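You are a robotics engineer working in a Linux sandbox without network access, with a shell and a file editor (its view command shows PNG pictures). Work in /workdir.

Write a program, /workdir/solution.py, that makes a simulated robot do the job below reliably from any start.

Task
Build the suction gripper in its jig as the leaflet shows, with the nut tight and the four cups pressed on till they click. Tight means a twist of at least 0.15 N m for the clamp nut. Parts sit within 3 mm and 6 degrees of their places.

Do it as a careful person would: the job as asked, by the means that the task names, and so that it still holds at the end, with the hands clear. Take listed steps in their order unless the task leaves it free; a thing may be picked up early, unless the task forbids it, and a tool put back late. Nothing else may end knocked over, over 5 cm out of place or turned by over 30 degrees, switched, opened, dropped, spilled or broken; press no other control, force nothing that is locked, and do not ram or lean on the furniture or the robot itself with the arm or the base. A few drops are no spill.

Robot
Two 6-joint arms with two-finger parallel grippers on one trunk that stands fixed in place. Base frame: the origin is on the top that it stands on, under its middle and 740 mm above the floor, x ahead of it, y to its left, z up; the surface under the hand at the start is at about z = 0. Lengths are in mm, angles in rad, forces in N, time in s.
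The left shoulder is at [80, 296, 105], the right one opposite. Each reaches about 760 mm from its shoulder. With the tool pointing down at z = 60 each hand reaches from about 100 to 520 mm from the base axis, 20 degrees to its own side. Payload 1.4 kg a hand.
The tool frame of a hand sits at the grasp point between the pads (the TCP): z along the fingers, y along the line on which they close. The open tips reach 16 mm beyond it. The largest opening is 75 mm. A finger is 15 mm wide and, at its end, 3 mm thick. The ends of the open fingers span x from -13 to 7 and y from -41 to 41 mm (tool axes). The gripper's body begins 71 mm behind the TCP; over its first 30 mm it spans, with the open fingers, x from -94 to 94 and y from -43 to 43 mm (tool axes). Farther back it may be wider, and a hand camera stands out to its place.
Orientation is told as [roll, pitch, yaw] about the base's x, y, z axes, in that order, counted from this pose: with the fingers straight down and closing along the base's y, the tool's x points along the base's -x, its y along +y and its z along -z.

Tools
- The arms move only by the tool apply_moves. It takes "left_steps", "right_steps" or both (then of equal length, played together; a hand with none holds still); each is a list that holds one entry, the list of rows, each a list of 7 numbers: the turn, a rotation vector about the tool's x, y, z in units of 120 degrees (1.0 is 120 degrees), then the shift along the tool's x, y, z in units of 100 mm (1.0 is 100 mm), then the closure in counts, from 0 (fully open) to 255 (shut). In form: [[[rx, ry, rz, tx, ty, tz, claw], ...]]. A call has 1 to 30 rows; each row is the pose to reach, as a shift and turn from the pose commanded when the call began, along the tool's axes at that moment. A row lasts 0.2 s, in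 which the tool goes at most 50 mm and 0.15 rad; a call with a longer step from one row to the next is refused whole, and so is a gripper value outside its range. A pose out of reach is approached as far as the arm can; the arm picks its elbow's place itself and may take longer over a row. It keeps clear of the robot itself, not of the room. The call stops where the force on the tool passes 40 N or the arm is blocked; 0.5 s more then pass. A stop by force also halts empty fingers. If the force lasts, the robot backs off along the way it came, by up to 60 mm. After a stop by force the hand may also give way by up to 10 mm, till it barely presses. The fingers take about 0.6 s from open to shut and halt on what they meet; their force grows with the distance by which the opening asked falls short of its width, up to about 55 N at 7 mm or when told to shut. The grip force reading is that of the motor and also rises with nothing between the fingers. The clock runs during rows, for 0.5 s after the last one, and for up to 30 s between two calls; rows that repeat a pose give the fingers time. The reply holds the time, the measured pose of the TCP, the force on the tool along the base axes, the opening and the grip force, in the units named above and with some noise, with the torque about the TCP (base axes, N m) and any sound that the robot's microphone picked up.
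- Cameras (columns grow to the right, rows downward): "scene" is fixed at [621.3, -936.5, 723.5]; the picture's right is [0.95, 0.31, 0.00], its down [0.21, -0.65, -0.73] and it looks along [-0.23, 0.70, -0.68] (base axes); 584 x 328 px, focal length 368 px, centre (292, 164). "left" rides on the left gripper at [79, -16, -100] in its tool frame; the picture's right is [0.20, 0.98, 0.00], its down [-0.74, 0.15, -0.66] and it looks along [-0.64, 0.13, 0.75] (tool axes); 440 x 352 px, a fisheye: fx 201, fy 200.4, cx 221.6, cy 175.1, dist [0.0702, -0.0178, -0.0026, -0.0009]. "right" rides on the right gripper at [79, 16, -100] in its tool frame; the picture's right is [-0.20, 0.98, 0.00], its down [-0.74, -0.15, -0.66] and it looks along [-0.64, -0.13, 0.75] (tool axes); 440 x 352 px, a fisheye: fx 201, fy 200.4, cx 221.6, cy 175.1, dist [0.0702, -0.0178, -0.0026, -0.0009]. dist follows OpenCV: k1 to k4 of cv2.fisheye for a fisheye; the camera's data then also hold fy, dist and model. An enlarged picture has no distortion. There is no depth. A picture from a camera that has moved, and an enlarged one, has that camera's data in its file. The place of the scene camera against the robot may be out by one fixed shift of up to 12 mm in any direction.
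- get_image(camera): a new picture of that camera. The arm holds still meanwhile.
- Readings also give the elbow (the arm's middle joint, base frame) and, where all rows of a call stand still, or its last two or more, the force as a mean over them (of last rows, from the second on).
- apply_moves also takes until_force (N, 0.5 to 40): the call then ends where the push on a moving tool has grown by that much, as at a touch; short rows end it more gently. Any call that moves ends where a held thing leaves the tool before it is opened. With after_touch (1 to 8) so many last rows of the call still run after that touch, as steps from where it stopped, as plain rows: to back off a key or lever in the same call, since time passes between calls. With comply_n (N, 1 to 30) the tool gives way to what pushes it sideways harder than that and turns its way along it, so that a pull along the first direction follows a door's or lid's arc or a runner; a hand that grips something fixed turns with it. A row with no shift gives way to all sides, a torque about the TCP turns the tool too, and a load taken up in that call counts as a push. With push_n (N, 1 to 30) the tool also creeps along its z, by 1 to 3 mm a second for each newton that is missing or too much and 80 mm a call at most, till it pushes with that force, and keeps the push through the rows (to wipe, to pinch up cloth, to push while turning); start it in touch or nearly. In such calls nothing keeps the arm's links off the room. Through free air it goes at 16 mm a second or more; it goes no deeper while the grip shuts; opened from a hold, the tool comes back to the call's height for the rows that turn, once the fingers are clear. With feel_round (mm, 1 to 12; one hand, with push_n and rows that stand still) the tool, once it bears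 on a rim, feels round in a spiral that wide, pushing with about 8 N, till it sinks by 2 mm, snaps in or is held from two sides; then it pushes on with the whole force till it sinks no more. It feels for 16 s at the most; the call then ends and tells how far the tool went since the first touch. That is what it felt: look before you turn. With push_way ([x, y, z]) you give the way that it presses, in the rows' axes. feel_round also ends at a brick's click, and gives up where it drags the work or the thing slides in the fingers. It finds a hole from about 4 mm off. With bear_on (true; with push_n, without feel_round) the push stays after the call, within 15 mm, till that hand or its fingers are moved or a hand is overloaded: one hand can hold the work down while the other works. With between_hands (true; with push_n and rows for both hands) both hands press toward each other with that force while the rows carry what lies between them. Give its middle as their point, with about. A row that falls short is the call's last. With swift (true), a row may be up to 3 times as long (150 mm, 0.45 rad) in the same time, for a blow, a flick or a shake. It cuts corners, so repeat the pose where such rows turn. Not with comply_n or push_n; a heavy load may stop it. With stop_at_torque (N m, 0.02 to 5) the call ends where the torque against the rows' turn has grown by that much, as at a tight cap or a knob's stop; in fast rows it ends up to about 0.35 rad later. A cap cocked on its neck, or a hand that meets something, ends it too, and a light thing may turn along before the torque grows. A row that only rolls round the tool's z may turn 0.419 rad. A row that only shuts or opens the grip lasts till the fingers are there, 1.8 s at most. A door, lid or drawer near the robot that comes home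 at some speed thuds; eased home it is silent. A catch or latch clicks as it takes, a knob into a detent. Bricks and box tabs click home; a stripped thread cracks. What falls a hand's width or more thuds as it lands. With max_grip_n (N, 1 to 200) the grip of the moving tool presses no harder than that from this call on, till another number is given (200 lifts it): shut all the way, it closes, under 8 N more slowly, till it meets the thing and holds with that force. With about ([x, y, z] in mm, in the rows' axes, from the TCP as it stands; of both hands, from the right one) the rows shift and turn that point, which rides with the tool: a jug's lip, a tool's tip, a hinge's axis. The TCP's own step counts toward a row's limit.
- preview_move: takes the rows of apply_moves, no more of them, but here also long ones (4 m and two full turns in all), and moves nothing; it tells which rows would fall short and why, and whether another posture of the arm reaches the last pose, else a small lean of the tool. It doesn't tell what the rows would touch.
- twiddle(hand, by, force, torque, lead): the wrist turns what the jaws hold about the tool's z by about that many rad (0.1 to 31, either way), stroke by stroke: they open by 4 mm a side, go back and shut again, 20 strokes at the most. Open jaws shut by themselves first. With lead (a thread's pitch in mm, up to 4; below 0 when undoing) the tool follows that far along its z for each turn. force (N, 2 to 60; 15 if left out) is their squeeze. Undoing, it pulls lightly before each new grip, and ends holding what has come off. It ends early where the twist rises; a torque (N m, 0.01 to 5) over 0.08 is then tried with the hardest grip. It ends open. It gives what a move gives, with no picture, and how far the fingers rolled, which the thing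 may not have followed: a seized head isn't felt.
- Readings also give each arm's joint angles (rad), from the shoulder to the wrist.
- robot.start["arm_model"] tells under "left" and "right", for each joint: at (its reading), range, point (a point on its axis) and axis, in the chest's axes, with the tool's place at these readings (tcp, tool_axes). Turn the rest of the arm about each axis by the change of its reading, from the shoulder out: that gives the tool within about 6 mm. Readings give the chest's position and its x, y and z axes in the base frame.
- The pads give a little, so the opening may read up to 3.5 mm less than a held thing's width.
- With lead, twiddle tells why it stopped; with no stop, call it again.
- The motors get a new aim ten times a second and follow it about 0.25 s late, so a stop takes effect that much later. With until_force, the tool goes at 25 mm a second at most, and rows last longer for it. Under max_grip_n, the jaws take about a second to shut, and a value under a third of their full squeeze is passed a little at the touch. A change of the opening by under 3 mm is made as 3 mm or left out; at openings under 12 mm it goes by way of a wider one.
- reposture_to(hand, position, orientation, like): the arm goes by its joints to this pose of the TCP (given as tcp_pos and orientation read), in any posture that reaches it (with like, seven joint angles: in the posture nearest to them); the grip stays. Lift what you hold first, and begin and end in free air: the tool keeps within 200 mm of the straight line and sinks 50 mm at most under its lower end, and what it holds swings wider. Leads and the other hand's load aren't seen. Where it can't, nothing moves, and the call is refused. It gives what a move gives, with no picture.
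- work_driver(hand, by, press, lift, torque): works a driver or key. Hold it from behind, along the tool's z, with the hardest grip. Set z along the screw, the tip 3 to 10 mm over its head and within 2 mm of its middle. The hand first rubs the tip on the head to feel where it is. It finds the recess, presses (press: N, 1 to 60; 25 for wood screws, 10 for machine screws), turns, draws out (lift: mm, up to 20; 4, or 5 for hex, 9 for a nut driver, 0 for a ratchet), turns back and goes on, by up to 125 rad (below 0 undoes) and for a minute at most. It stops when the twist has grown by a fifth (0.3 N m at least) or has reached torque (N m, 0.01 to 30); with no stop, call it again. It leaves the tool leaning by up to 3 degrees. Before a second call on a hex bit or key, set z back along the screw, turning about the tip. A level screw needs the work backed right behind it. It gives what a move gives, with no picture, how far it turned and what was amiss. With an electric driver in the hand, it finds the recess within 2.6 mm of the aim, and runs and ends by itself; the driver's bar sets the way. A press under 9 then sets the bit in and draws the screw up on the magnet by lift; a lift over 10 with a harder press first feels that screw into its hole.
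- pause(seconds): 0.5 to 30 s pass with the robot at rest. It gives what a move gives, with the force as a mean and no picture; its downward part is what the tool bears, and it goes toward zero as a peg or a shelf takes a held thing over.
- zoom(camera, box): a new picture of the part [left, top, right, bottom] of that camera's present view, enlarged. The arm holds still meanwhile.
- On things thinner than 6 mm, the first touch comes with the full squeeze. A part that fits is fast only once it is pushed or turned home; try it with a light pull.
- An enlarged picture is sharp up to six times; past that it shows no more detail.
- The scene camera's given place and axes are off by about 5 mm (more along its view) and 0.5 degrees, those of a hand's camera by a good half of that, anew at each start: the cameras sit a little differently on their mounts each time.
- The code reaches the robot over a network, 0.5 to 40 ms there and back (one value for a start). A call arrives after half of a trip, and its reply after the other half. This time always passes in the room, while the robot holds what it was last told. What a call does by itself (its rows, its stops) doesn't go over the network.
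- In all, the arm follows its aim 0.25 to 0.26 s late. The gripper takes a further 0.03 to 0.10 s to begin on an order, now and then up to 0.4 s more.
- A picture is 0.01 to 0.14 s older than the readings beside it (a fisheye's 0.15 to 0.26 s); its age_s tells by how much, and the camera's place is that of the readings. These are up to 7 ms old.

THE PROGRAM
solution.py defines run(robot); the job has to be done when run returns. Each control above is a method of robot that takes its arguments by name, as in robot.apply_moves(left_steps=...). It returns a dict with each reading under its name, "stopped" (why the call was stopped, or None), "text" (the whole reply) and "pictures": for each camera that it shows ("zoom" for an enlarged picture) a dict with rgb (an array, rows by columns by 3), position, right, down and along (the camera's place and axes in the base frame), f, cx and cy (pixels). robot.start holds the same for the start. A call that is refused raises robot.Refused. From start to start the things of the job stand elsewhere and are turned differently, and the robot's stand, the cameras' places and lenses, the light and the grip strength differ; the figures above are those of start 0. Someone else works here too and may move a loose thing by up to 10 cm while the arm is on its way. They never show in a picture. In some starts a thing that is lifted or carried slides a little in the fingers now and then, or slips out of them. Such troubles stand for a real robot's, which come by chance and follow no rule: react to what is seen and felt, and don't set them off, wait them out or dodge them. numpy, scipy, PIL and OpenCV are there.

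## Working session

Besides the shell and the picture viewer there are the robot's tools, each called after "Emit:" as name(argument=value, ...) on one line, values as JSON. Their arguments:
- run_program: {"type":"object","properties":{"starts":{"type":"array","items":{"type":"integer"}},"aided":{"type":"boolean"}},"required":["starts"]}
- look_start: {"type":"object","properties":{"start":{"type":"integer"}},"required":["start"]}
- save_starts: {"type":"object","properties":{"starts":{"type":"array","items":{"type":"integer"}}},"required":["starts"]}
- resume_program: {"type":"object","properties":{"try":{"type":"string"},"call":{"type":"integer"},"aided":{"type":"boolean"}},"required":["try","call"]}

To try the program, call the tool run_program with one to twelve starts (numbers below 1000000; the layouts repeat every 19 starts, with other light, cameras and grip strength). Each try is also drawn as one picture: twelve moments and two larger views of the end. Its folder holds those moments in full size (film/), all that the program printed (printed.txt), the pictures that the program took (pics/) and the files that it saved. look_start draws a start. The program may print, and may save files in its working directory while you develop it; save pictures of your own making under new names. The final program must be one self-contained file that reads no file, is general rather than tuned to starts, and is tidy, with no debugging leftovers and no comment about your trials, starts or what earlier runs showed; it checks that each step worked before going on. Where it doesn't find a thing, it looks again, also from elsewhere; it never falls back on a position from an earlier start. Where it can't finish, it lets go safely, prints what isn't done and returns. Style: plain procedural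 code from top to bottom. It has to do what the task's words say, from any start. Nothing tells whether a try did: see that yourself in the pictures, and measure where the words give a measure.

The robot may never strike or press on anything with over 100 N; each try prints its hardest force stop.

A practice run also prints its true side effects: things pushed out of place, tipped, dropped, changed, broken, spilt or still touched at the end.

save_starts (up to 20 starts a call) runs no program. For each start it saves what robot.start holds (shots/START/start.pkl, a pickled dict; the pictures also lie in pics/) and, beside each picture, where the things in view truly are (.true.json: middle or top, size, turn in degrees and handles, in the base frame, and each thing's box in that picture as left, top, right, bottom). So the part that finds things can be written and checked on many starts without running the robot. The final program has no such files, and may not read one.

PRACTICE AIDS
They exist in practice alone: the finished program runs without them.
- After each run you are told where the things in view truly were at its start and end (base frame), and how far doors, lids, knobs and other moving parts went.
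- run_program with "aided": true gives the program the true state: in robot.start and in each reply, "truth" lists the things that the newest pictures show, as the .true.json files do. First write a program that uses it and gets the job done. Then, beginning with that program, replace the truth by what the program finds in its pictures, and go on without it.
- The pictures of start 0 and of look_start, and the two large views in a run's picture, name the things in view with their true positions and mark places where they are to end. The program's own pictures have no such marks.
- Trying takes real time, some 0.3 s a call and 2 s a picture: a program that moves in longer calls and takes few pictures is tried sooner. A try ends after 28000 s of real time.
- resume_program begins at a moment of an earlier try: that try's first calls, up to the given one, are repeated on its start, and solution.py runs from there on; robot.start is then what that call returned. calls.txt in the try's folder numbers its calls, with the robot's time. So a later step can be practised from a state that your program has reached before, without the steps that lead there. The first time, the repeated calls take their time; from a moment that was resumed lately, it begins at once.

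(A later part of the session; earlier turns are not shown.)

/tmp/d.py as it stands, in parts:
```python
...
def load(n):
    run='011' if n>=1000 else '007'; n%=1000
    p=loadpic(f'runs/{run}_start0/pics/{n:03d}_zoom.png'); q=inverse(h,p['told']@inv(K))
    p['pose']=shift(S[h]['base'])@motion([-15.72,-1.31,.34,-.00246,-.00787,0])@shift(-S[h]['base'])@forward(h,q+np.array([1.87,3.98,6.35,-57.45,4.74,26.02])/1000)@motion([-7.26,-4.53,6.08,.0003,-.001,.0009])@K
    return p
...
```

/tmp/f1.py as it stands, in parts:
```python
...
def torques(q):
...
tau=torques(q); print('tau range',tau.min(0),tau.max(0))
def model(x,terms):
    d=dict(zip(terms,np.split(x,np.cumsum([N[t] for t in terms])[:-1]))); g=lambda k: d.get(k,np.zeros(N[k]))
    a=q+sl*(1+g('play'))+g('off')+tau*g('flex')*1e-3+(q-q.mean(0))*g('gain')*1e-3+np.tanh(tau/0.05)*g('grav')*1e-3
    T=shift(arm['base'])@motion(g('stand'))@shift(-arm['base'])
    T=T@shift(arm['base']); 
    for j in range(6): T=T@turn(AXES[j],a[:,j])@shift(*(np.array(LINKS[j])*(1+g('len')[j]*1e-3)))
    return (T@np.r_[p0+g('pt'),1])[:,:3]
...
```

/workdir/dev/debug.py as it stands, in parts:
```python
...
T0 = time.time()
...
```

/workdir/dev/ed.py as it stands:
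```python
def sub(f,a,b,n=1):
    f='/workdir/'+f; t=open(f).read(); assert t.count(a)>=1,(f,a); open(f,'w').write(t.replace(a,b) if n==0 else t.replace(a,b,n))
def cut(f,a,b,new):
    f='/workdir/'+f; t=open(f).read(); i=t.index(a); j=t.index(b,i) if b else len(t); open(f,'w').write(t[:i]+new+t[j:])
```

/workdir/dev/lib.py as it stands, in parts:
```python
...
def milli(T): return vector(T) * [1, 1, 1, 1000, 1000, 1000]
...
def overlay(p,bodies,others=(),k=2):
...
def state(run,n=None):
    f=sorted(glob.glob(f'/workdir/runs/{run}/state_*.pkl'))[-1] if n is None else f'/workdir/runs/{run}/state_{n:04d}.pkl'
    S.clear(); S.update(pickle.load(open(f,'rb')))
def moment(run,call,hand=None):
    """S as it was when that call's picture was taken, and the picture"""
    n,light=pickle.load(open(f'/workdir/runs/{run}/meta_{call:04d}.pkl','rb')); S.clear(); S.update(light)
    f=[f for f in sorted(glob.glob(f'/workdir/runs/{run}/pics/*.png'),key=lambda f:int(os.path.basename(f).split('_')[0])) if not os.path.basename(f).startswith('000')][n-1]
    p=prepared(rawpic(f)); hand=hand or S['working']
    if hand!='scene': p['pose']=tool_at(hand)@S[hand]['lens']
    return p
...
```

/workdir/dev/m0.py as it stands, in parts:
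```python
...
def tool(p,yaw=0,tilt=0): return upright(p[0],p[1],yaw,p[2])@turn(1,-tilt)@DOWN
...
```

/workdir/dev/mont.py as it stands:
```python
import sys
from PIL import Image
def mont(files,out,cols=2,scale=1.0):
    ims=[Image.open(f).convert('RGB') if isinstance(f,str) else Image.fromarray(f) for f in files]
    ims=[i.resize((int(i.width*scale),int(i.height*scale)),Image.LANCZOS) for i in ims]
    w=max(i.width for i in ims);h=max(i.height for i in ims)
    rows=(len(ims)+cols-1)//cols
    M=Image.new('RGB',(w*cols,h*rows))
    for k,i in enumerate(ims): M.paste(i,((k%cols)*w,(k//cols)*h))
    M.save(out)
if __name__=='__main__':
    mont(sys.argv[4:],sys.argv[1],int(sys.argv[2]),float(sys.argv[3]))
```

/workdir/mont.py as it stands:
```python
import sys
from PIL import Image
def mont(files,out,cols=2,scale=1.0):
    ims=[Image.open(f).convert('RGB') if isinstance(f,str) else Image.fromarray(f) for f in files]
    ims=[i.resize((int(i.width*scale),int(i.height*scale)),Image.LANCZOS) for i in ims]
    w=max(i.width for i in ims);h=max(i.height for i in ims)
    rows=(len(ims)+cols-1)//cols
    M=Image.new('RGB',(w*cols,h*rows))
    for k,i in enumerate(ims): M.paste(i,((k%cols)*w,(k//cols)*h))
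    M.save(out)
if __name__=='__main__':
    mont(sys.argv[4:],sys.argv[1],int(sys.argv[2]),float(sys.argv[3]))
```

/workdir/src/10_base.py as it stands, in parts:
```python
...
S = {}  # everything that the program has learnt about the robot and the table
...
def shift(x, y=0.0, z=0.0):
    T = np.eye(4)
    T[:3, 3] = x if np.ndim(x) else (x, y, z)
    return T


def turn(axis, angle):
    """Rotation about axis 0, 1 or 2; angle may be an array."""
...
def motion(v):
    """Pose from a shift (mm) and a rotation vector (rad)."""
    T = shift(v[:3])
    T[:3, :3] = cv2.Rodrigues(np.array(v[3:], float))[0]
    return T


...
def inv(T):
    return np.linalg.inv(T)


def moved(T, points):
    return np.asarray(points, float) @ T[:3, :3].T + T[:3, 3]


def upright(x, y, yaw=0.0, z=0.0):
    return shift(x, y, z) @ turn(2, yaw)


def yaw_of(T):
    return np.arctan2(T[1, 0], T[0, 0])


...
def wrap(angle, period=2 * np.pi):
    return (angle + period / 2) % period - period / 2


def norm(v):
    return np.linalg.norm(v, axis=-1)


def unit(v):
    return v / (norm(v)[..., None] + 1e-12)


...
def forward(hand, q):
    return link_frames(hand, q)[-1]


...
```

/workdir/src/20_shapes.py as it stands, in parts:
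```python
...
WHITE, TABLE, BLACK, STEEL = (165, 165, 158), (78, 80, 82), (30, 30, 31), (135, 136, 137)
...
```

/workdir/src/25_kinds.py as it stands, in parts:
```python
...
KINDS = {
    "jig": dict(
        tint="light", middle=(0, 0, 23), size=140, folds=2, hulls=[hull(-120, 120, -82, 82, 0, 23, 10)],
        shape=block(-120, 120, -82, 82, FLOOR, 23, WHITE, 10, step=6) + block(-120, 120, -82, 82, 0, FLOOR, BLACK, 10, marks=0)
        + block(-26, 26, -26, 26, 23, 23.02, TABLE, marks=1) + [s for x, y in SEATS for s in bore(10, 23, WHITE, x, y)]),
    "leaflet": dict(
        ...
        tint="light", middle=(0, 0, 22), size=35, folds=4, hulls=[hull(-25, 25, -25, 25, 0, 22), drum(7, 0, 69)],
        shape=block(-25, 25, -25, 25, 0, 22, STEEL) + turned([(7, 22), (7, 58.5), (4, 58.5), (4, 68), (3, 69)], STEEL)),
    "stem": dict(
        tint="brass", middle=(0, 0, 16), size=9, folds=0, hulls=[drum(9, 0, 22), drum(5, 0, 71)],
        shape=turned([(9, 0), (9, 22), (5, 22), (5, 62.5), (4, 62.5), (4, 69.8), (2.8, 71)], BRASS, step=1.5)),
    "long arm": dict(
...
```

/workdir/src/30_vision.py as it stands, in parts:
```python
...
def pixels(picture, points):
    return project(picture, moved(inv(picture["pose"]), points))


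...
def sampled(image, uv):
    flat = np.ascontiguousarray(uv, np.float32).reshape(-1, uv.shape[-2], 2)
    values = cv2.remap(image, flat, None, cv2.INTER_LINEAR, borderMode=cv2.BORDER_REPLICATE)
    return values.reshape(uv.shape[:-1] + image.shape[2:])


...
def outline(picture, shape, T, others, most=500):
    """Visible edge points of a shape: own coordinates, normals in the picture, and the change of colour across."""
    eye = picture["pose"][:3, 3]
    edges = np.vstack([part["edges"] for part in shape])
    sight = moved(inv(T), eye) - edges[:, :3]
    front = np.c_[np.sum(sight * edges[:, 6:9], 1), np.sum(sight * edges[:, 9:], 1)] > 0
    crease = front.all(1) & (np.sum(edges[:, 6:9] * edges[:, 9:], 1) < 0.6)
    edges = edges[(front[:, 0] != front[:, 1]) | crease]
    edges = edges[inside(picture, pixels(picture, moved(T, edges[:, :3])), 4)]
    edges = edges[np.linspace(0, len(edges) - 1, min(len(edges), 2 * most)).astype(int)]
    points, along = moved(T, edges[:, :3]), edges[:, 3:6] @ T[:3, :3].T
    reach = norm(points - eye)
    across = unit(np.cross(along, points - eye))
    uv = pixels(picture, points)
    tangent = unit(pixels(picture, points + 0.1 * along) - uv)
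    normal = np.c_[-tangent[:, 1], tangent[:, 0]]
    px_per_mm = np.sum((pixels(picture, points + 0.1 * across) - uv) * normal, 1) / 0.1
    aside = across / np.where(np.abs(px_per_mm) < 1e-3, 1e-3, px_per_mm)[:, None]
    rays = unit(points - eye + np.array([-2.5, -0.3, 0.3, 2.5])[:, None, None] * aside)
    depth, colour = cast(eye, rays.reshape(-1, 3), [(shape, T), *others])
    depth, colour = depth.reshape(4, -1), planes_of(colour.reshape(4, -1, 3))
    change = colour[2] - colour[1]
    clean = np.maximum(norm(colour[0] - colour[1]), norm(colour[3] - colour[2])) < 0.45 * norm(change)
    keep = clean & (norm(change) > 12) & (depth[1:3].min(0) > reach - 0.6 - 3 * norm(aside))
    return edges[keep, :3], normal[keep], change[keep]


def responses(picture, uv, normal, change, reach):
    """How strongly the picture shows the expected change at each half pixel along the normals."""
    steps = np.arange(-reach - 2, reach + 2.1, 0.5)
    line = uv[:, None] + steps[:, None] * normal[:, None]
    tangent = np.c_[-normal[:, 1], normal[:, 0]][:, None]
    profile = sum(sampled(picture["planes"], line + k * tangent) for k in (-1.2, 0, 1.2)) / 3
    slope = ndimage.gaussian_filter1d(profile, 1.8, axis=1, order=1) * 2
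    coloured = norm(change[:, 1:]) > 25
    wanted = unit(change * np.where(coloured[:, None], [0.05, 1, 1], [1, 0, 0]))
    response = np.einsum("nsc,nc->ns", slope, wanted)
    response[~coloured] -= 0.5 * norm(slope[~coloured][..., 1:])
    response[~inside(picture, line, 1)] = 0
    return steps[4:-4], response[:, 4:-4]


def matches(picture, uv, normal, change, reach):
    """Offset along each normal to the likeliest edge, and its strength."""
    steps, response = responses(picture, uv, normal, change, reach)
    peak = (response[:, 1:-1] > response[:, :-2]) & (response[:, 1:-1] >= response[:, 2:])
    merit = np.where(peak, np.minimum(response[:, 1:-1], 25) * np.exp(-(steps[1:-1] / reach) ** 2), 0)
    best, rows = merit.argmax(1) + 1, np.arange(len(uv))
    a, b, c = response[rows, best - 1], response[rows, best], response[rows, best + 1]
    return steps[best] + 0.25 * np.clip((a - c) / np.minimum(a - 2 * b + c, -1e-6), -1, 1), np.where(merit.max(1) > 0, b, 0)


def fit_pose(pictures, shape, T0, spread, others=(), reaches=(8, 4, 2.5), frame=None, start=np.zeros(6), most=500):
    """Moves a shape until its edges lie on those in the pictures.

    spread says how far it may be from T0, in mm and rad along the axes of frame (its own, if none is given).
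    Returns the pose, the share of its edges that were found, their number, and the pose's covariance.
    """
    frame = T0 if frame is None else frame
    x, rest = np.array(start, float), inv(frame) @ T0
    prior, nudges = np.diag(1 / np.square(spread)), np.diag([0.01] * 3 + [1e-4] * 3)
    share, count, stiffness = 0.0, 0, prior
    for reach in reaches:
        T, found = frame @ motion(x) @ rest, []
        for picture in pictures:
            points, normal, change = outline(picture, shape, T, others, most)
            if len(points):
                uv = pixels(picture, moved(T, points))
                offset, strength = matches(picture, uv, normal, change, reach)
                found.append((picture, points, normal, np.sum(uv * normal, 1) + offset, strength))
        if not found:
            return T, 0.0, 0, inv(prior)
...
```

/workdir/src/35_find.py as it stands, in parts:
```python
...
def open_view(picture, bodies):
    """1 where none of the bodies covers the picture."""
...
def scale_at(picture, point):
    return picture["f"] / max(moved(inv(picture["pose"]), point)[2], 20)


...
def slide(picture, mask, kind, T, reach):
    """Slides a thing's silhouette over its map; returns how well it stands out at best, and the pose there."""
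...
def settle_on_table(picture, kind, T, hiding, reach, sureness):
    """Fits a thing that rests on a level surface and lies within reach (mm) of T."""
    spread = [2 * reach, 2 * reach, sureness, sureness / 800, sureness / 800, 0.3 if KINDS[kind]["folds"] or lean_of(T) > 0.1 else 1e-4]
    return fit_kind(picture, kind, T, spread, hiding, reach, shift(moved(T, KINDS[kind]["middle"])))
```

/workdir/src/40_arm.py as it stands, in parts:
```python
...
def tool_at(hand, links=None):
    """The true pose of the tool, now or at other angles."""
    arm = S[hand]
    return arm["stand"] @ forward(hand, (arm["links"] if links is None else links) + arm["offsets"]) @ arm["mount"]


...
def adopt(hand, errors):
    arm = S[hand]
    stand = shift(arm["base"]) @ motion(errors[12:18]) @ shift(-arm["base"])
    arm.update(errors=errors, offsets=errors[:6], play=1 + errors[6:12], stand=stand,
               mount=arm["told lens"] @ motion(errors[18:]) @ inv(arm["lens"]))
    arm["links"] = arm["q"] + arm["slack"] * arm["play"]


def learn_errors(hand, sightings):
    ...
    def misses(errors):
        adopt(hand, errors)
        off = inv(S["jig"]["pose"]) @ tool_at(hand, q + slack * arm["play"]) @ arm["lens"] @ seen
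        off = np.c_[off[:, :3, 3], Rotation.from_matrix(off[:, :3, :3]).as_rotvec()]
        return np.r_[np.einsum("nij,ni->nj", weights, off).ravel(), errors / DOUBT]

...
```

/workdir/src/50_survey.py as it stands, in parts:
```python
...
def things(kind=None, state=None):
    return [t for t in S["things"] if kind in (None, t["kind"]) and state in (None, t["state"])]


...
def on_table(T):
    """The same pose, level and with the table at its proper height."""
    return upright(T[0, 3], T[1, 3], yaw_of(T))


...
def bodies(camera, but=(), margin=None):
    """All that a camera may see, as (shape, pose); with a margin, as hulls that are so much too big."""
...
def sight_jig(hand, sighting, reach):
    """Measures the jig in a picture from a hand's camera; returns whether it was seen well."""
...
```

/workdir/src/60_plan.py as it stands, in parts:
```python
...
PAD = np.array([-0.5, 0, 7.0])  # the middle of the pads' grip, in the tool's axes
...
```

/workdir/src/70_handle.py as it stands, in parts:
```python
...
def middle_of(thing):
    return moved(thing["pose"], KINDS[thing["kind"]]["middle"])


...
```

```bash
cd /workdir; grep -n "sight jig right\|right errors\|lens right" runs/016_start3/log.txt | cut -c1-200 | tail -24; ls runs/016_start3/meta* | head -60 | tr '\n' ' ' | sed 's/runs.016_start3.meta_//g'
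```

```text
46: 150   90 #40 sight jig right 1.0 295 236 [  4.57  -4.34 -10.8   47.84  38.47  49.  ] [0.11 0.27 0.28 2.64 2.74 1.83]
47: 154   93 #43 sight jig right 0.98 258 216 [-4.12 -2.37  5.74  4.72 -4.63  2.34] [0.12 0.16 0.26 3.06 2.71 1.36]
48: 157   97 #46 sight jig right 0.96 210 198 [ 4.63 -0.29  0.71 -0.32 -1.44  2.32] [0.16 0.09 0.18 3.42 3.38 1.23]
49: 160   99 #49 sight jig right 0.98 257 292 [-0.55 -0.14 -0.06  0.68  5.98 -1.79] [0.13 0.17 0.21 2.26 3.11 1.63]
50: 163  103 #51 sight jig right 0.94 168 305 [ 0.08 -0.26  0.87 23.87  7.76 -1.68] [0.11 0.08 0.31 4.77 4.23 1.41]
51: 166  106 #53 sight jig right 1.0 292 164 [ 0.02  1.42 -0.43 -3.42  3.08  2.75] [0.12 0.26 0.24 2.8  2.41 1.68]
52: 168  109 #55 sight jig right 1.0 291 186 [ 1.41  0.15  0.95 -0.64 -3.46 -0.62] [0.18 0.41 0.31 2.61 2.78 2.81]
53: 170  112 #57 sight jig right 0.99 280 177 [-0.18  0.25 -0.47  1.67  5.89  8.87] [0.22 0.12 0.3  2.95 2.38 0.95]
54: 173  116 #59 sight jig right 0.99 194 318 [0.98 0.43 0.29 7.19 0.1  1.09] [0.22 0.14 0.33 3.3  2.02 1.55]
55: 175  118 #61 sight jig right 0.98 247 359 [-1.07 -0.46 -0.53  2.83  0.88  4.51] [0.21 0.17 0.26 2.32 1.75 1.27]
56: 178  118 #61 lens right [0.4  0.41 0.75 0.76 0.76 0.76 0.76 0.76 0.75] 0.7526041666666666 [-1.52  2.52  2.77  0.73 -0.54  0.82]
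57: 178  118 #61 sight jig right 1.0 296 236 [-0.2   0.62  0.29  4.06  3.94 -5.65] [0.11 0.27 0.28 2.64 2.73 1.83]
58: 179  118 #61 sight jig right 0.98 258 216 [-0.2  -0.45  0.35 -0.08 -1.13 -2.27] [0.12 0.16 0.26 3.06 2.71 1.36]
59: 179  118 #61 sight jig right 0.96 210 198 [ 0.4  -0.08 -0.01  2.34 -4.12 -1.14] [0.16 0.09 0.18 3.39 3.37 1.23]
60: 179  118 #61 sight jig right 0.98 257 292 [ 0.03 -0.   -0.01  2.42  0.75 -2.33] [0.13 0.17 0.21 2.26 3.11 1.63]
61: 179  118 #61 sight jig right 0.94 168 305 [-0.17  0.    0.86 24.37  1.5  -2.79] [0.11 0.08 0.31 4.76 4.23 1.41]
62: 180  118 #61 sight jig right 1.0 292 164 [-0.31  0.44  0.   -1.32  6.58 -0.54] [0.12 0.26 0.24 2.8  2.41 1.68]
63: 180  118 #61 sight jig right 1.0 291 186 [ 0.28  0.67  0.69 -1.73  1.51 -3.33] [0.18 0.41 0.31 2.61 2.78 2.81]
64: 180  118 #61 sight jig right 0.99 280 177 [ 0.17  0.13 -0.04 -0.13  1.33  5.95] [0.22 0.12 0.3  2.96 2.38 0.95]
65: 180  118 #61 sight jig right 0.99 194 318 [ 0.49  0.28  0.1   5.14 -0.54 -0.11] [0.22 0.14 0.33 3.3  2.02 1.55]
66: 180  118 #61 sight jig right 0.97 246 359 [-0.27 -0.13 -0.21  2.17 -0.82  4.44] [0.21 0.17 0.26 2.32 1.75 1.26]
67: 180  118 #61 right errors [ -4.61   5.21  -5.96 -48.91  16.78  44.13] [0.9  0.98 0.77 1.2  0.78 1.11] [-22.52  -8.62  -1.54   1.96  -5.25  -0.51  -2.36   2.73  -4.09   5.37  -2.3    0.1 ] rms 0.64
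0005.pkl 0006.pkl 0007.pkl 0008.pkl 0009.pkl 0010.pkl 0011.pkl 0012.pkl 0013.pkl 0014.pkl 0015.pkl 0016.pkl 0018.pkl 0019.pkl 0021.pkl 0022.pkl 0024.pkl 0025.pkl 0027.pkl 0028.pkl 0030.pkl 0032.pkl 0034.pkl 0039.pkl 0040.pkl 0042.pkl 0043.pkl 0045.pkl 0046.pkl 0048.pkl 0049.pkl 0051.pkl 0053.pkl 0055.pkl 0057.pkl 0059.pkl 0061.pkl 0063.pkl 0065.pkl 0067.pkl 0069.pkl 0071.pkl 0072.pkl 0083.pkl 0093.pkl 0106.pkl 0107.pkl 0117.pkl 0128.pkl 0129.pkl 0140.pkl 0153.pkl 0154.pkl 0165.pkl 0175.pkl 0176.pkl 0187.pkl 0196.pkl 0206.pkl 0213.pkl 
```

```bash
cd /workdir; cat > /tmp/f2.py <<'EOF'
exec(open('/workdir/dev/lib.py').read())
run='021_start3'; hand='right'
print(sorted(os.listdir(f'/workdir/runs/{run}/pics'))[:40])
ims=[]
for call in (162,164,166,168,170,172,174,176,178,182):
    p=moment(run,call); arm=S[hand]; tool=tool_at(hand); T0=tool@arm['grip']
    hiding=bodies(hand,but=[arm['load']])
    T,share,count,cov=fit_pose([p],KINDS['stem']['shape'],T0,[5,1,5,.015,.04,.02],hiding,(12,8,5,3,2.5,2.5),tool@shift(PAD))
    d=(moved(inv(tool)@T,[[0,0,0],[0,0,71]])-moved(arm['grip'],[[0,0,0],[0,0,71]])).ravel()
    print(call,round(p['f']),round(share,2),count,milli(inv(shift(PAD))@inv(tool)@T@inv(arm['grip'])@shift(PAD)),'base,tip',d,np.sqrt(np.diag(cov))[:3])
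    if call in(170,176): ims.append(overlay(p,[(KINDS['stem']['shape'],T)],hiding,2))
Image.fromarray(np.hstack(ims)).save('/tmp/a.png')
EOF
python3 /tmp/f2.py
```

```text
['180_zoom.json', '180_zoom.png', '181_zoom.json', '181_zoom.png', '182_zoom.json', '182_zoom.png', '188_zoom.json', '188_zoom.png', '190_zoom.json', '190_zoom.png', '192_zoom.json', '192_zoom.png', '194_zoom.json', '194_zoom.png', '196_zoom.json', '196_zoom.png', '198_zoom.json', '198_zoom.png', '200_zoom.json', '200_zoom.png', '202_zoom.json', '202_zoom.png', '205_zoom.json', '205_zoom.png', '207_zoom.json', '207_zoom.png', '209_zoom.json', '209_zoom.png', '211_zoom.json', '211_zoom.png']
162 535 0.61 84 [-0.5  -0.58 -0.35 -3.25 25.23  2.01] base,tip [ 0.57 -0.43 -0.6  -1.17 -0.68 -0.19] [0.76 0.14 0.87]
164 535 0.59 83 [-0.41 -0.56 -0.47 -2.56 23.45  1.4 ] base,tip [ 0.59 -0.43 -0.7  -1.03 -0.63 -0.32] [0.76 0.15 0.87]
166 535 0.59 83 [-0.63 -0.62 -0.21 -4.25 25.82  2.22] base,tip [ 0.47 -0.41 -0.46 -1.31 -0.74 -0.05] [0.75 0.13 0.86]
168 535 0.6 84 [-0.63 -0.6  -0.21 -4.09 25.49  2.12] base,tip [ 0.46 -0.41 -0.46 -1.31 -0.72 -0.05] [0.73 0.13 0.84]
170 535 0.59 85 [-0.04 -0.54 -0.91 -3.78 17.21  1.65] base,tip [ 0.69 -0.36 -1.07 -0.5  -0.65 -0.8 ] [0.68 0.12 0.8 ]
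172 535 0.61 91 [ 0.52 -0.4  -1.53 -2.18  9.36  0.89] base,tip [ 0.92 -0.3  -1.62  0.27 -0.46 -1.47] [0.67 0.12 0.77]
174 535 0.58 85 [ 0.08 -0.46 -0.99 -3.69 17.56  1.77] base,tip [ 0.83 -0.29 -1.16 -0.39 -0.57 -0.88] [0.69 0.12 0.79]
176 535 0.61 87 [-0.32 -0.52 -0.56 -4.58 22.14  2.49] base,tip [ 0.62 -0.3  -0.77 -0.91 -0.66 -0.42] [0.71 0.12 0.82]
178 535 0.6 84 [ 1.65 -0.27 -2.57 -2.21  9.11  1.12] base,tip [ 2.04 -0.17 -2.65  1.41 -0.34 -2.51] [0.6  0.12 0.71]
182 535 0.55 77 [ 1.77 -0.24 -2.7  -1.48  8.05  0.7 ] base,tip [ 2.11 -0.17 -2.78  1.55 -0.28 -2.65] [0.6  0.12 0.72]
```

```bash
cd /workdir; cat > /tmp/f3.py <<'EOF'
exec(open('/workdir/dev/lib.py').read())
log=lambda *a:None
hand='right'; sights=[]
state('016_start3',162); final=dict(S[hand]); jig=S['jig']['pose']
for call in (39,42,45,48,51,53,55,57,59,61):
    p=moment('016_start3',call); a=S[hand]; s=dict(q=a['q'],slack=a['slack'],picture=p)
    state('016_start3',162); sight_jig(hand,s,6)
    sights.append(s); print(call,s['q'],'cam',(tool_at(hand,s['q'])@S[hand]['lens'])[:3,3], 'r',norm(tool_at(hand,s['q'])[:2,3]-final['base'][:2]).round())
pickle.dump([{k:v for k,v in s.items() if k!='picture'} for s in sights],open('/tmp/sights.pkl','wb'))
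EOF
python3 /tmp/f3.py
cat > /tmp/f4.py <<'EOF'
src=open('/tmp/f1.py').read(); exec(src[:src.index('def model')])
sights=pickle.load(open('/tmp/sights.pkl','rb'))
qs=np.array([s['q'] for s in sights]); ss=np.array([s['slack'] for s in sights]); seen=np.array([s['seen'] for s in sights]); W=np.array([s['weight'] for s in sights])
taus=torques(qs); told=arm['told lens']
N=dict(off=6,play=6,flex=6,stand=6,cam=6,pt=3,jig=3)
SD=dict(off=.06,play=.7,flex=[1e-3,1,1,4,4,1e-3],stand=[20,20,6,.008,.008,.02],cam=[8]*3+[.01]*3,pt=6,jig=[.4,.4,.008])
sd=np.concatenate([np.ones(N[t])*SD[t] for t in N])
J0=upright(315,-200,np.radians(-90)); 
if abs(wrap(yaw_of(S['jig']['pose'])-yaw_of(J0)))>2: J0=J0@turn(2,np.pi)
pc=moved(inv(arm['lens'])@arm['grip'],[0,0,35.5])
def parts(x): return dict(zip(N,np.split(x,np.cumsum(list(N.values()))[:-1])))
def cam(d,q,sl,tau): return shift(arm['base'])@motion(d['stand'])@shift(-arm['base'])@forward(hand,q+sl*(1+d['play'])+d['off']+tau*d['flex']*1e-3)@told@motion(d['cam'])
def res(x):
    d=parts(x); e=(cam(d,q,sl,tau)@np.r_[pc+d['pt'],1])[:,:3]-P
    off=inv(J0@upright(*d['jig']))@cam(d,qs,ss,taus)@seen
    off=np.c_[off[:,:3,3],Rotation.from_matrix(off[:,:3,:3]).as_rotvec()]
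    return e,off
def f(x):
    e,off=res(x); return np.r_[(e/[.7,.7,.4]).ravel(),np.einsum('nij,ni->nj',W,off).ravel(),x/sd]
s=least_squares(f,np.zeros(len(sd)),x_scale=sd,loss='soft_l1',f_scale=2); d=parts(s.x); e,off=res(s.x)
for k in d: print(k,d[k]*(1e3 if k=='off' else [1,1,1,1e3,1e3,1e3] if k in('stand','cam') else 1))
print('marks',e.std(0)); print(off*[1,1,1,1e3,1e3,1e3])
print('stem offset in tool axes',arm['lens'][:3,:3]@d['pt'])
C=cam(d,q,sl,tau); B=tool_at(hand,q+sl*arm['play'])@arm['lens']
r=norm(M[:,:2]-arm['base'][:2])
for k in np.argsort(r)[::4]: print(r[k].round(),M[k].round(),'camera z true-believed',(C[k,2,3]-B[k,2,3]).round(1))
EOF
python3 /tmp/f4.py
```

```text
39 [ 0.69 -0.48  1.99  1.27  0.14 -0.23] cam [ 109.49 -272.77  243.07] r 173.0
42 [0.82 0.17 1.49 1.43 0.37 0.1 ] cam [ 176.34 -151.19  248.34] r 277.0
45 [0.28 0.15 1.64 1.28 0.03 0.4 ] cam [ 236.13 -188.32  220.83] r 278.0
48 [ 0.16 -0.49  1.98  1.21 -0.11  0.56] cam [ 135.26 -206.18  262.43] r 194.0
51 [-0.3  -0.22  2.04  1.2  -0.22  1.18] cam [ 272.98 -247.4   248.05] r 229.0
53 [ 0.8  -0.15  1.95  1.43  0.55  1.47] cam [148.76 -92.18 176.6 ] r 204.0
55 [ 0.94 -0.49  2.15  1.02  0.39  0.86] cam [  81.31 -126.02  192.97] r 220.0
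57 [-0.31 -0.11  1.74  1.26 -0.3  -0.22] cam [ 193.38 -350.27  246.14] r 250.0
59 [ 0.38 -0.44  1.96  1.2  -0.26 -1.14] cam [ 218.26 -330.14  243.26] r 219.0
61 [-0.14 -0.44  1.94  1.31 -0.45 -1.44] cam [ 205.44 -416.59  241.49] r 210.0
60 cal [ -4.61   5.21  -5.96 -48.91  16.78  44.13] [-0.1  -0.02 -0.23  0.2  -0.22  0.11] [-22.52  -8.62  -1.54   0.    -0.01  -0.    -2.36   2.73  -4.09   0.01  -0.     0.  ]
[2, 10, 7, 14, 2, 13, 28, 34, 27, 25, 2, 6, 13, 11, 19, 19, 18, 27, 27, 23]
tau range [ 0.    0.87  5.05  0.   -0.21 -0.  ] [ 0.   13.21  6.1   1.04  0.22  0.  ]
off [  3.59  -1.12  -2.7  -48.82  15.84  42.54]
play [-1.07 -0.34 -0.58 -0.19 -0.54 -0.02]
flex [0.   0.86 0.24 2.07 2.7  0.  ]
stand [-12.67  -1.18  -2.18   2.79 -10.87   0.41]
cam [-2.08  2.89 -3.43  7.38 -2.9  -0.53]
pt [-0.67  0.07 -4.78]
jig [ 0.06 -0.11  0.  ]
marks [0.65 0.77 0.4 ]
[[  0.06  -0.45   0.12   0.12  -5.52  -3.69]
 [  0.61   0.4    0.22   0.64  -2.77  -0.84]
 [  0.17   0.21  -0.31  -2.76   5.14  -3.69]
 [  0.18   0.18  -0.11   0.58   0.74  -3.98]
 [ -0.05   0.28   1.   -20.19   2.63  -4.7 ]
 [  0.46  -0.27  -0.1    2.85  -5.64   1.14]
 [ -0.39  -0.4    0.36   3.52  -1.88  -0.07]
 [ -0.56  -0.28   0.11   1.25   0.61   4.02]
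 [ -0.9   -0.37   0.03   0.44  -1.59   1.41]
 [  0.11   0.37  -0.19   3.21  -0.     1.26]]
stem offset in tool axes [ 3.16 -0.02 -3.65]
208.0 [ 247. -211.   85.] camera z true-believed -0.5
230.0 [ 229. -456.  138.] camera z true-believed -0.4
242.0 [ 176. -513.  135.] camera z true-believed -0.0
267.0 [ 318. -370.  142.] camera z true-believed -0.2
285.0 [ 203. -547.   85.] camera z true-believed -0.7
313.0 [258. -58.  38.] camera z true-believed -0.1
349.0 [214.  13. 133.] camera z true-believed -0.7
367.0 [ 395. -451.   83.] camera z true-believed -0.6
401.0 [ 437. -436.   84.] camera z true-believed -0.6
414.0 [ 417. -511.  185.] camera z true-believed -0.2
456.0 [ 490. -148.   84.] camera z true-believed -0.1
491.0 [ 534. -431.   80.] camera z true-believed -0.8
518.0 [ 437. -655.   85.] camera z true-believed -1.2
550.0 [ 430. -707.  138.] camera z true-believed -1.3
595.0 [ 408. -782.   37.] camera z true-believed -2.0
```

```bash
cd /workdir; cat > /tmp/f5.py <<'EOF'
exec(open('/workdir/dev/lib.py').read())
run='021_start3'; hand='right'
np.set_printoptions(precision=0,linewidth=250)
for call in (170,176):
    p=moment(run,call); arm=S[hand]; tool=tool_at(hand); T0=tool@shift(3.16,0,-3.65)@arm['grip']
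    hiding=bodies(hand,but=[arm['load']])
    T,share,count,cov=fit_pose([p],KINDS['stem']['shape'],T0,[.01,1,.01,.015,.04,.02],hiding,(8,5,3,2.5,2.5),tool@shift(PAD))
    pts,n,ch=outline(p,KINDS['stem']['shape'],T,hiding)
    uv=pixels(p,moved(T,pts))
    for z,side in ((10,1),(10,-1)):
        sel=np.flatnonzero((abs(pts[:,2]-z)<6)&(np.sign(moved(inv(tool)@T,pts)[:,1])==side))
        st=np.arange(-5,5.1,1); nn=n[sel]*np.sign(ch[sel,1])[:,None]
        prof=sampled(p['planes'],uv[sel][:,None]+st[:,None]*nn[:,None]).mean(0)
        print(call,side,len(sel)); print(prof.T)
    if call==176:
        im=overlay(p,[(KINDS['stem']['shape'],T)],hiding,4); c=(uv.mean(0)*4).astype(int)
        Image.fromarray(im[max(c[1]-600,0):c[1]+750,c[0]-300:c[0]+300]).rotate(90,expand=True).save('/tmp/a.png')
EOF
python3 /tmp/f5.py
```

```text
170 1 8
[[98. 94. 94. 90. 84. 79. 72. 67. 65. 64. 63.]
 [ 0. -0. -0.  0.  2.  5.  9. 12. 13. 15. 16.]
 [-0. -0.  0.  1.  4. 10. 18. 25. 30. 34. 37.]]
170 -1 8
[[105. 105. 105. 106. 104.  80.  58.  57.  54.  55.  55.]
 [ -1.  -1.  -0.  -0.   1.   5.   9.  12.  13.  14.  15.]
 [ -0.  -0.  -1.  -0.   3.   9.  17.  24.  28.  32.  34.]]
176 1 8
[[142. 141. 141. 141. 139. 124. 108. 103. 100.  97.  95.]
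 [ -0.  -1.  -0.   0.   3.   8.  14.  18.  21.  23.  24.]
 [  2.   2.   2.   3.   7.  17.  30.  41.  48.  52.  56.]]
176 -1 8
[[94. 93. 93. 92. 91. 87. 82. 79. 78. 77. 78.]
 [ 1.  1.  1.  1.  2.  5. 10. 14. 16. 18. 19.]
 [ 4.  4.  4.  5.  7. 12. 21. 29. 35. 40. 45.]]
```

View /tmp/a.png

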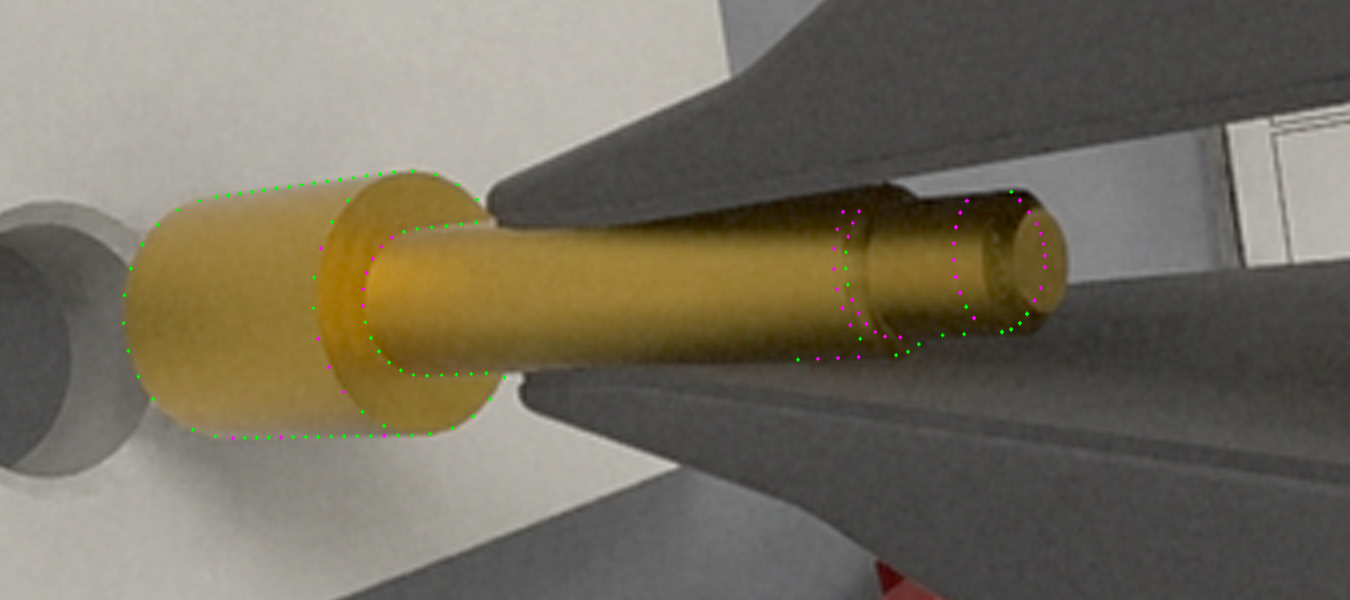

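```bash
cd /workdir; cat > /tmp/e1.py <<'EOF'
exec(open('/workdir/dev/ed.py').read())
f='src/30_vision.py'
sub(f,'''def responses(picture, uv, normal, change, reach):
    """How strongly the picture shows the expected change at each half pixel along the normals."""''','''def responses(picture, uv, normal, change, reach):
    """How strongly the picture shows the expected change at each half pixel along the normals.

    With no change given, any counts, lightness most: that is exact on shiny things, whose rims lose their colour.
    """''')
sub(f,'''    coloured = norm(change[:, 1:]) > 25
    wanted = unit(change * np.where(coloured[:, None], [0.05, 1, 1], [1, 0, 0]))
    response = np.einsum("nsc,nc->ns", slope, wanted)
    response[~coloured] -= 0.5 * norm(slope[~coloured][..., 1:])
''','''    if change is None:
        response = norm(slope * [1, 0.35, 0.35])
    else:
        coloured = norm(change[:, 1:]) > 25
        response = np.einsum("nsc,nc->ns", slope, unit(change * np.where(coloured[:, None], [0.05, 1, 1], [1, 0, 0])))
        response[~coloured] -= 0.5 * norm(slope[~coloured][..., 1:])
''')
sub(f,'start=np.zeros(6), most=500):','start=np.zeros(6), most=500, finish=()):')
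sub(f,'''    for reach in reaches:
        T, found''','''    for stage, reach in enumerate([*reaches, *finish]):
        T, found''')
sub(f,'matches(picture, uv, normal, change, reach)\n                found','matches(picture, uv, normal, change if stage < len(reaches) else None, reach)\n                found')
EOF
python3 /tmp/e1.py
cat > /tmp/f2.py <<'EOF'
exec(open('/workdir/dev/lib.py').read())
run='022_start3'; hand='right'
calls=[int(f[-8:-4]) for f in sorted(glob.glob(f'/workdir/runs/{run}/meta*'))][::3]
for reaches,finish in (((12,8,5,3),(4,3,2.5)),((),(12,8,5,3,2.5))):
  out=[]
  for call in calls:
    p=moment(run,call); arm=S[hand]; tool=tool_at(hand); T0=tool@arm['grip']
    hiding=bodies(hand,but=[arm['load']])
    T,share,count,cov=fit_pose([p],KINDS['stem']['shape'],T0,[5,1,5,.015,.04,.02],hiding,reaches,tool@shift(PAD),finish=finish)
    d=(moved(inv(tool)@T,[[0,0,0],[0,0,35.5],[0,0,71]])-moved(arm['grip'],[[0,0,0],[0,0,35.5],[0,0,71]])).ravel()
    out.append(np.r_[share,d,milli(inv(tool)@T@inv(arm['grip']))[4]])
  out=np.array(out); print(np.median(out,0)); print(out.std(0)); print(out[:,1])
EOF
python3 /tmp/f2.py
```

```text
[  0.77   1.97  -0.07  -3.02   2.32  -0.1   -3.12   3.01  -0.15  -3.21 -12.22]
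[ 0.05  0.63  0.08  0.26  0.31  0.05  0.29  0.29  0.09  0.34 11.02]
[1.88 2.35 2.14 2.83 1.95 2.71 2.17 2.   2.86 2.46 2.87 1.41 1.42 1.32 2.15 1.6  1.37 0.76 1.05 1.05]
[ 0.79  2.16  0.03 -3.13  2.69 -0.05 -3.14  3.   -0.13 -3.2  -7.73]
[0.03 0.51 0.08 0.33 0.27 0.05 0.37 0.27 0.03 0.42 8.81]
[2.74 2.78 2.84 2.83 2.14 2.74 2.91 1.99 1.94 2.88 2.89 1.47 2.21 2.12 2.15 2.17 2.04 1.86 1.77 1.08]
```

```bash
cd /workdir; cat > /tmp/f6.py <<'EOF'
src=open('/tmp/f4.py').read(); exec(src[:src.index('for k in d:')])
ims=[]
for run,calls in (('016_start3',(72,107,129,154,176)),('021_start3',(154,155,160))):
  for call in calls:
    p=moment(run,call); a=S[hand]; tool=tool_at(hand)
    C=cam(d,a['q'][None],a['slack'][None],torques(a['q'][None]))[0]
    axis=p['pose'][:3,2]; th=min(things(state='loose'),key=lambda t:-unit(middle_of(t)-p['pose'][:3,3])@axis)
    hiding=bodies(hand,but=[th]); kind=th['kind']
    T,sh=settle_on_table(p,kind,slide(p,open_view(p,hiding),kind,th['pose'],15)[1],hiding,3,1)
    T=on_table(T); px=scale_at(p,T[:3,3])
    T,share,count,cov=fit_pose([p],KINDS[kind]['shape'],T,[4,4,4,.004,.004,.05],hiding,(1.5*px,),shift(moved(T,KINDS[kind]['middle'])),finish=np.geomspace(1.2*px,2.5,4))
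    true=C@inv(p['pose'])@T
    print(call,kind,round(p['f']),round(share,2),count,'fit z',round(T[2,3],2),'+-',np.sqrt(cov[2,2]).round(2),'true pos',true[:3,3])
    ims.append(overlay(p,[(KINDS[kind]['shape'],T)],hiding,1))
Image.fromarray(np.vstack([np.hstack(ims[:4]),np.hstack(ims[4:])])).save('/tmp/a.png')
EOF
python3 /tmp/f6.py | tail -8
```

```text
72 stem 790 0.0 0 fit z 0.0 +- 4.0 true pos [293.54 -56.67  -0.58]
107 spring 988 0.0 0 fit z 0.0 +- 4.0 true pos [501.59  76.75  -1.39]
129 stem 1052 0.82 110 fit z 0.75 +- 0.44 true pos [ 441.99 -151.33   -0.01]
154 spring 889 0.0 0 fit z 0.0 +- 4.0 true pos [344.67 257.97  -3.4 ]
176 spring 814 0.0 0 fit z 0.0 +- 4.0 true pos [345.79 254.99  -3.55]
154 spring 872 0.0 0 fit z 0.0 +- 4.0 true pos [344.47 257.9   -3.42]
155 spring 648 0.0 0 fit z 0.0 +- 4.0 true pos [344.47 257.9   -3.42]
160 spring 723 0.71 25 fit z 0.58 +- 1.45 true pos [267.91 242.26  -2.77]
```

View /tmp/a.png

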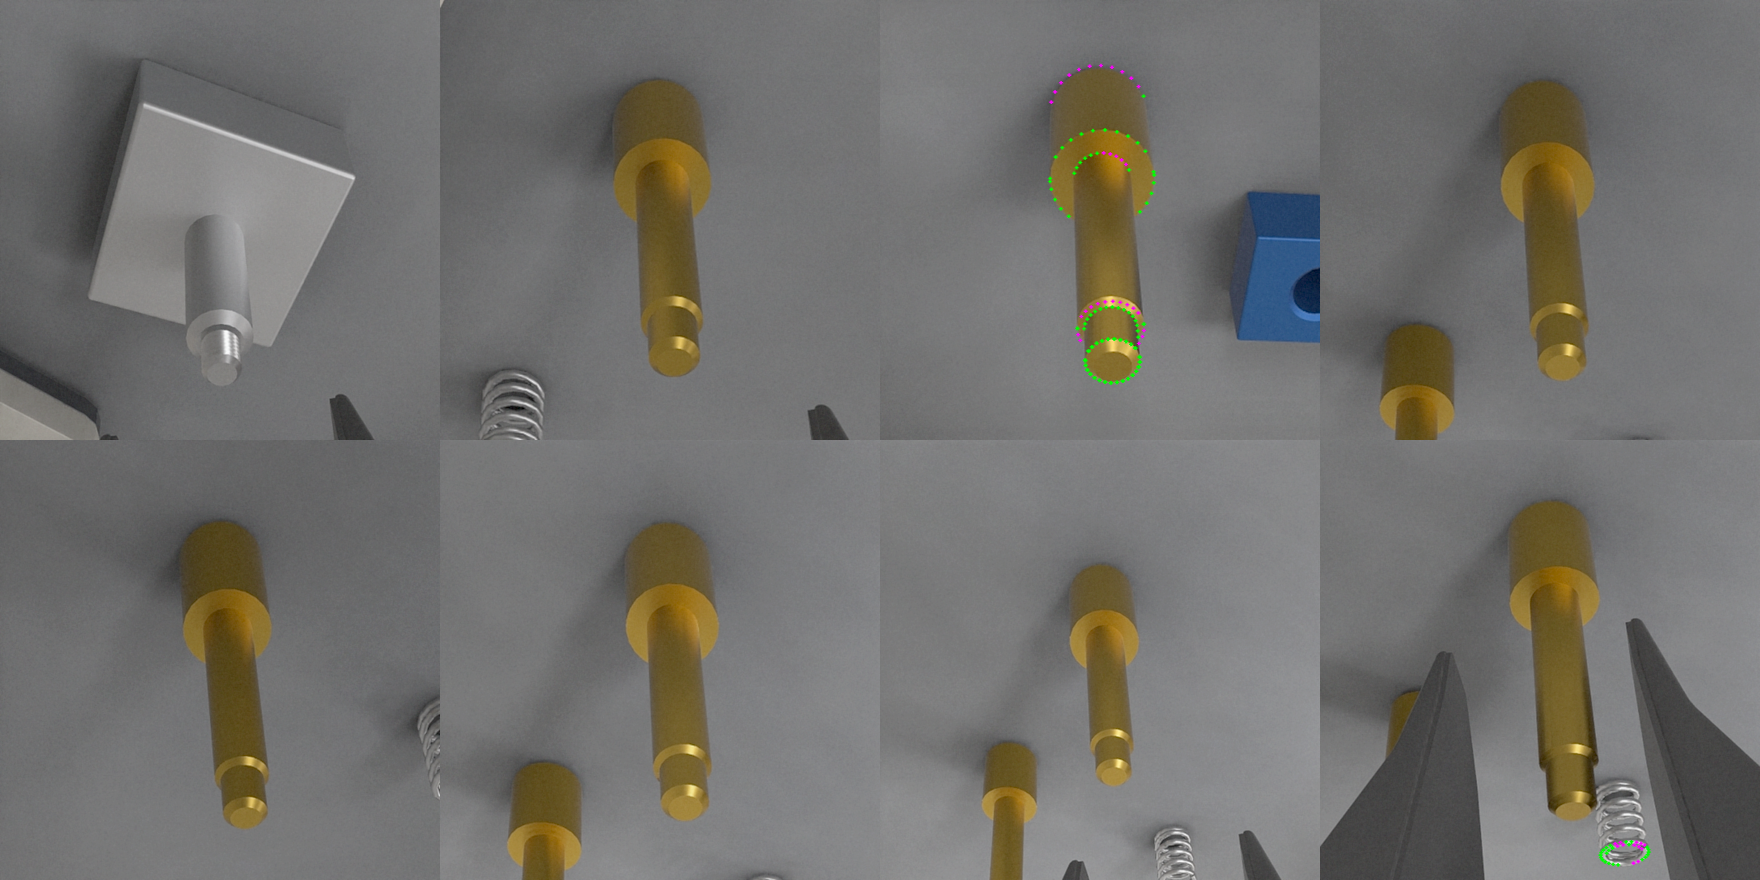

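```bash
cd /workdir; cat > /tmp/e1.py <<'EOF'
exec(open('/workdir/dev/ed.py').read())
sub('src/30_vision.py','depth[1:3].min(0) > reach - 0.6 - 3 * norm(aside)','depth[1:3].max(0) > reach - 0.3 - norm(aside)')
sub('src/25_kinds.py','(7, 22), (7, 58.5), (4, 58.5), (4, 68), (3, 69)], STEEL)','(7, 22), (7, 57), (5, 59), (4, 59), (4, 68), (3, 69)], STEEL, step=1.5)')
sub('src/25_kinds.py','(5, 22), (5, 62.5), (4, 62.5), (4, 69.8), (2.8, 71)','(5, 22), (5, 62), (4, 63), (4, 69.8), (2.8, 71)')
EOF
python3 /tmp/e1.py
sed -i "s/axis=p\['pose'\]\[:3,2\];/axis=rays_through(p,np.array(p['size'])\/2.);/; s/overlay(p,\[(KINDS\[kind\]\['shape'\],T)\],hiding,1)/overlay(p,[(KINDS[kind]['shape'],T)],hiding,2)[:,140*(kind=='stem'):880-140*(kind=='stem')]/; s/np.vstack(\[np.hstack(ims\[:4\]),np.hstack(ims\[4:\])\])/np.hstack([ims[0],ims[2],ims[7]])/" /tmp/f6.py; python3 /tmp/f6.py | tail -8
```

```text
72 hub 790 0.69 168 fit z -0.07 +- 0.23 true pos [ 159.58 -101.61   -1.03]
107 stem 988 0.77 177 fit z 0.77 +- 0.36 true pos [302.83 -33.49  -0.08]
129 stem 1052 0.78 180 fit z 0.01 +- 0.38 true pos [ 442.34 -151.3    -0.75]
154 stem 889 0.72 163 fit z 2.07 +- 0.37 true pos [220.18 142.63  -0.36]
176 stem 814 0.81 183 fit z 2.62 +- 0.33 true pos [284.25 164.63  -0.03]
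154 stem 872 0.75 170 fit z 2.37 +- 0.36 true pos [220.11 142.42  -0.07]
155 stem 648 0.81 177 fit z 1.8 +- 0.44 true pos [220.39 142.6   -0.64]
160 stem 723 0.74 167 fit z 1.51 +- 0.26 true pos [217.55 143.75  -1.05]
```

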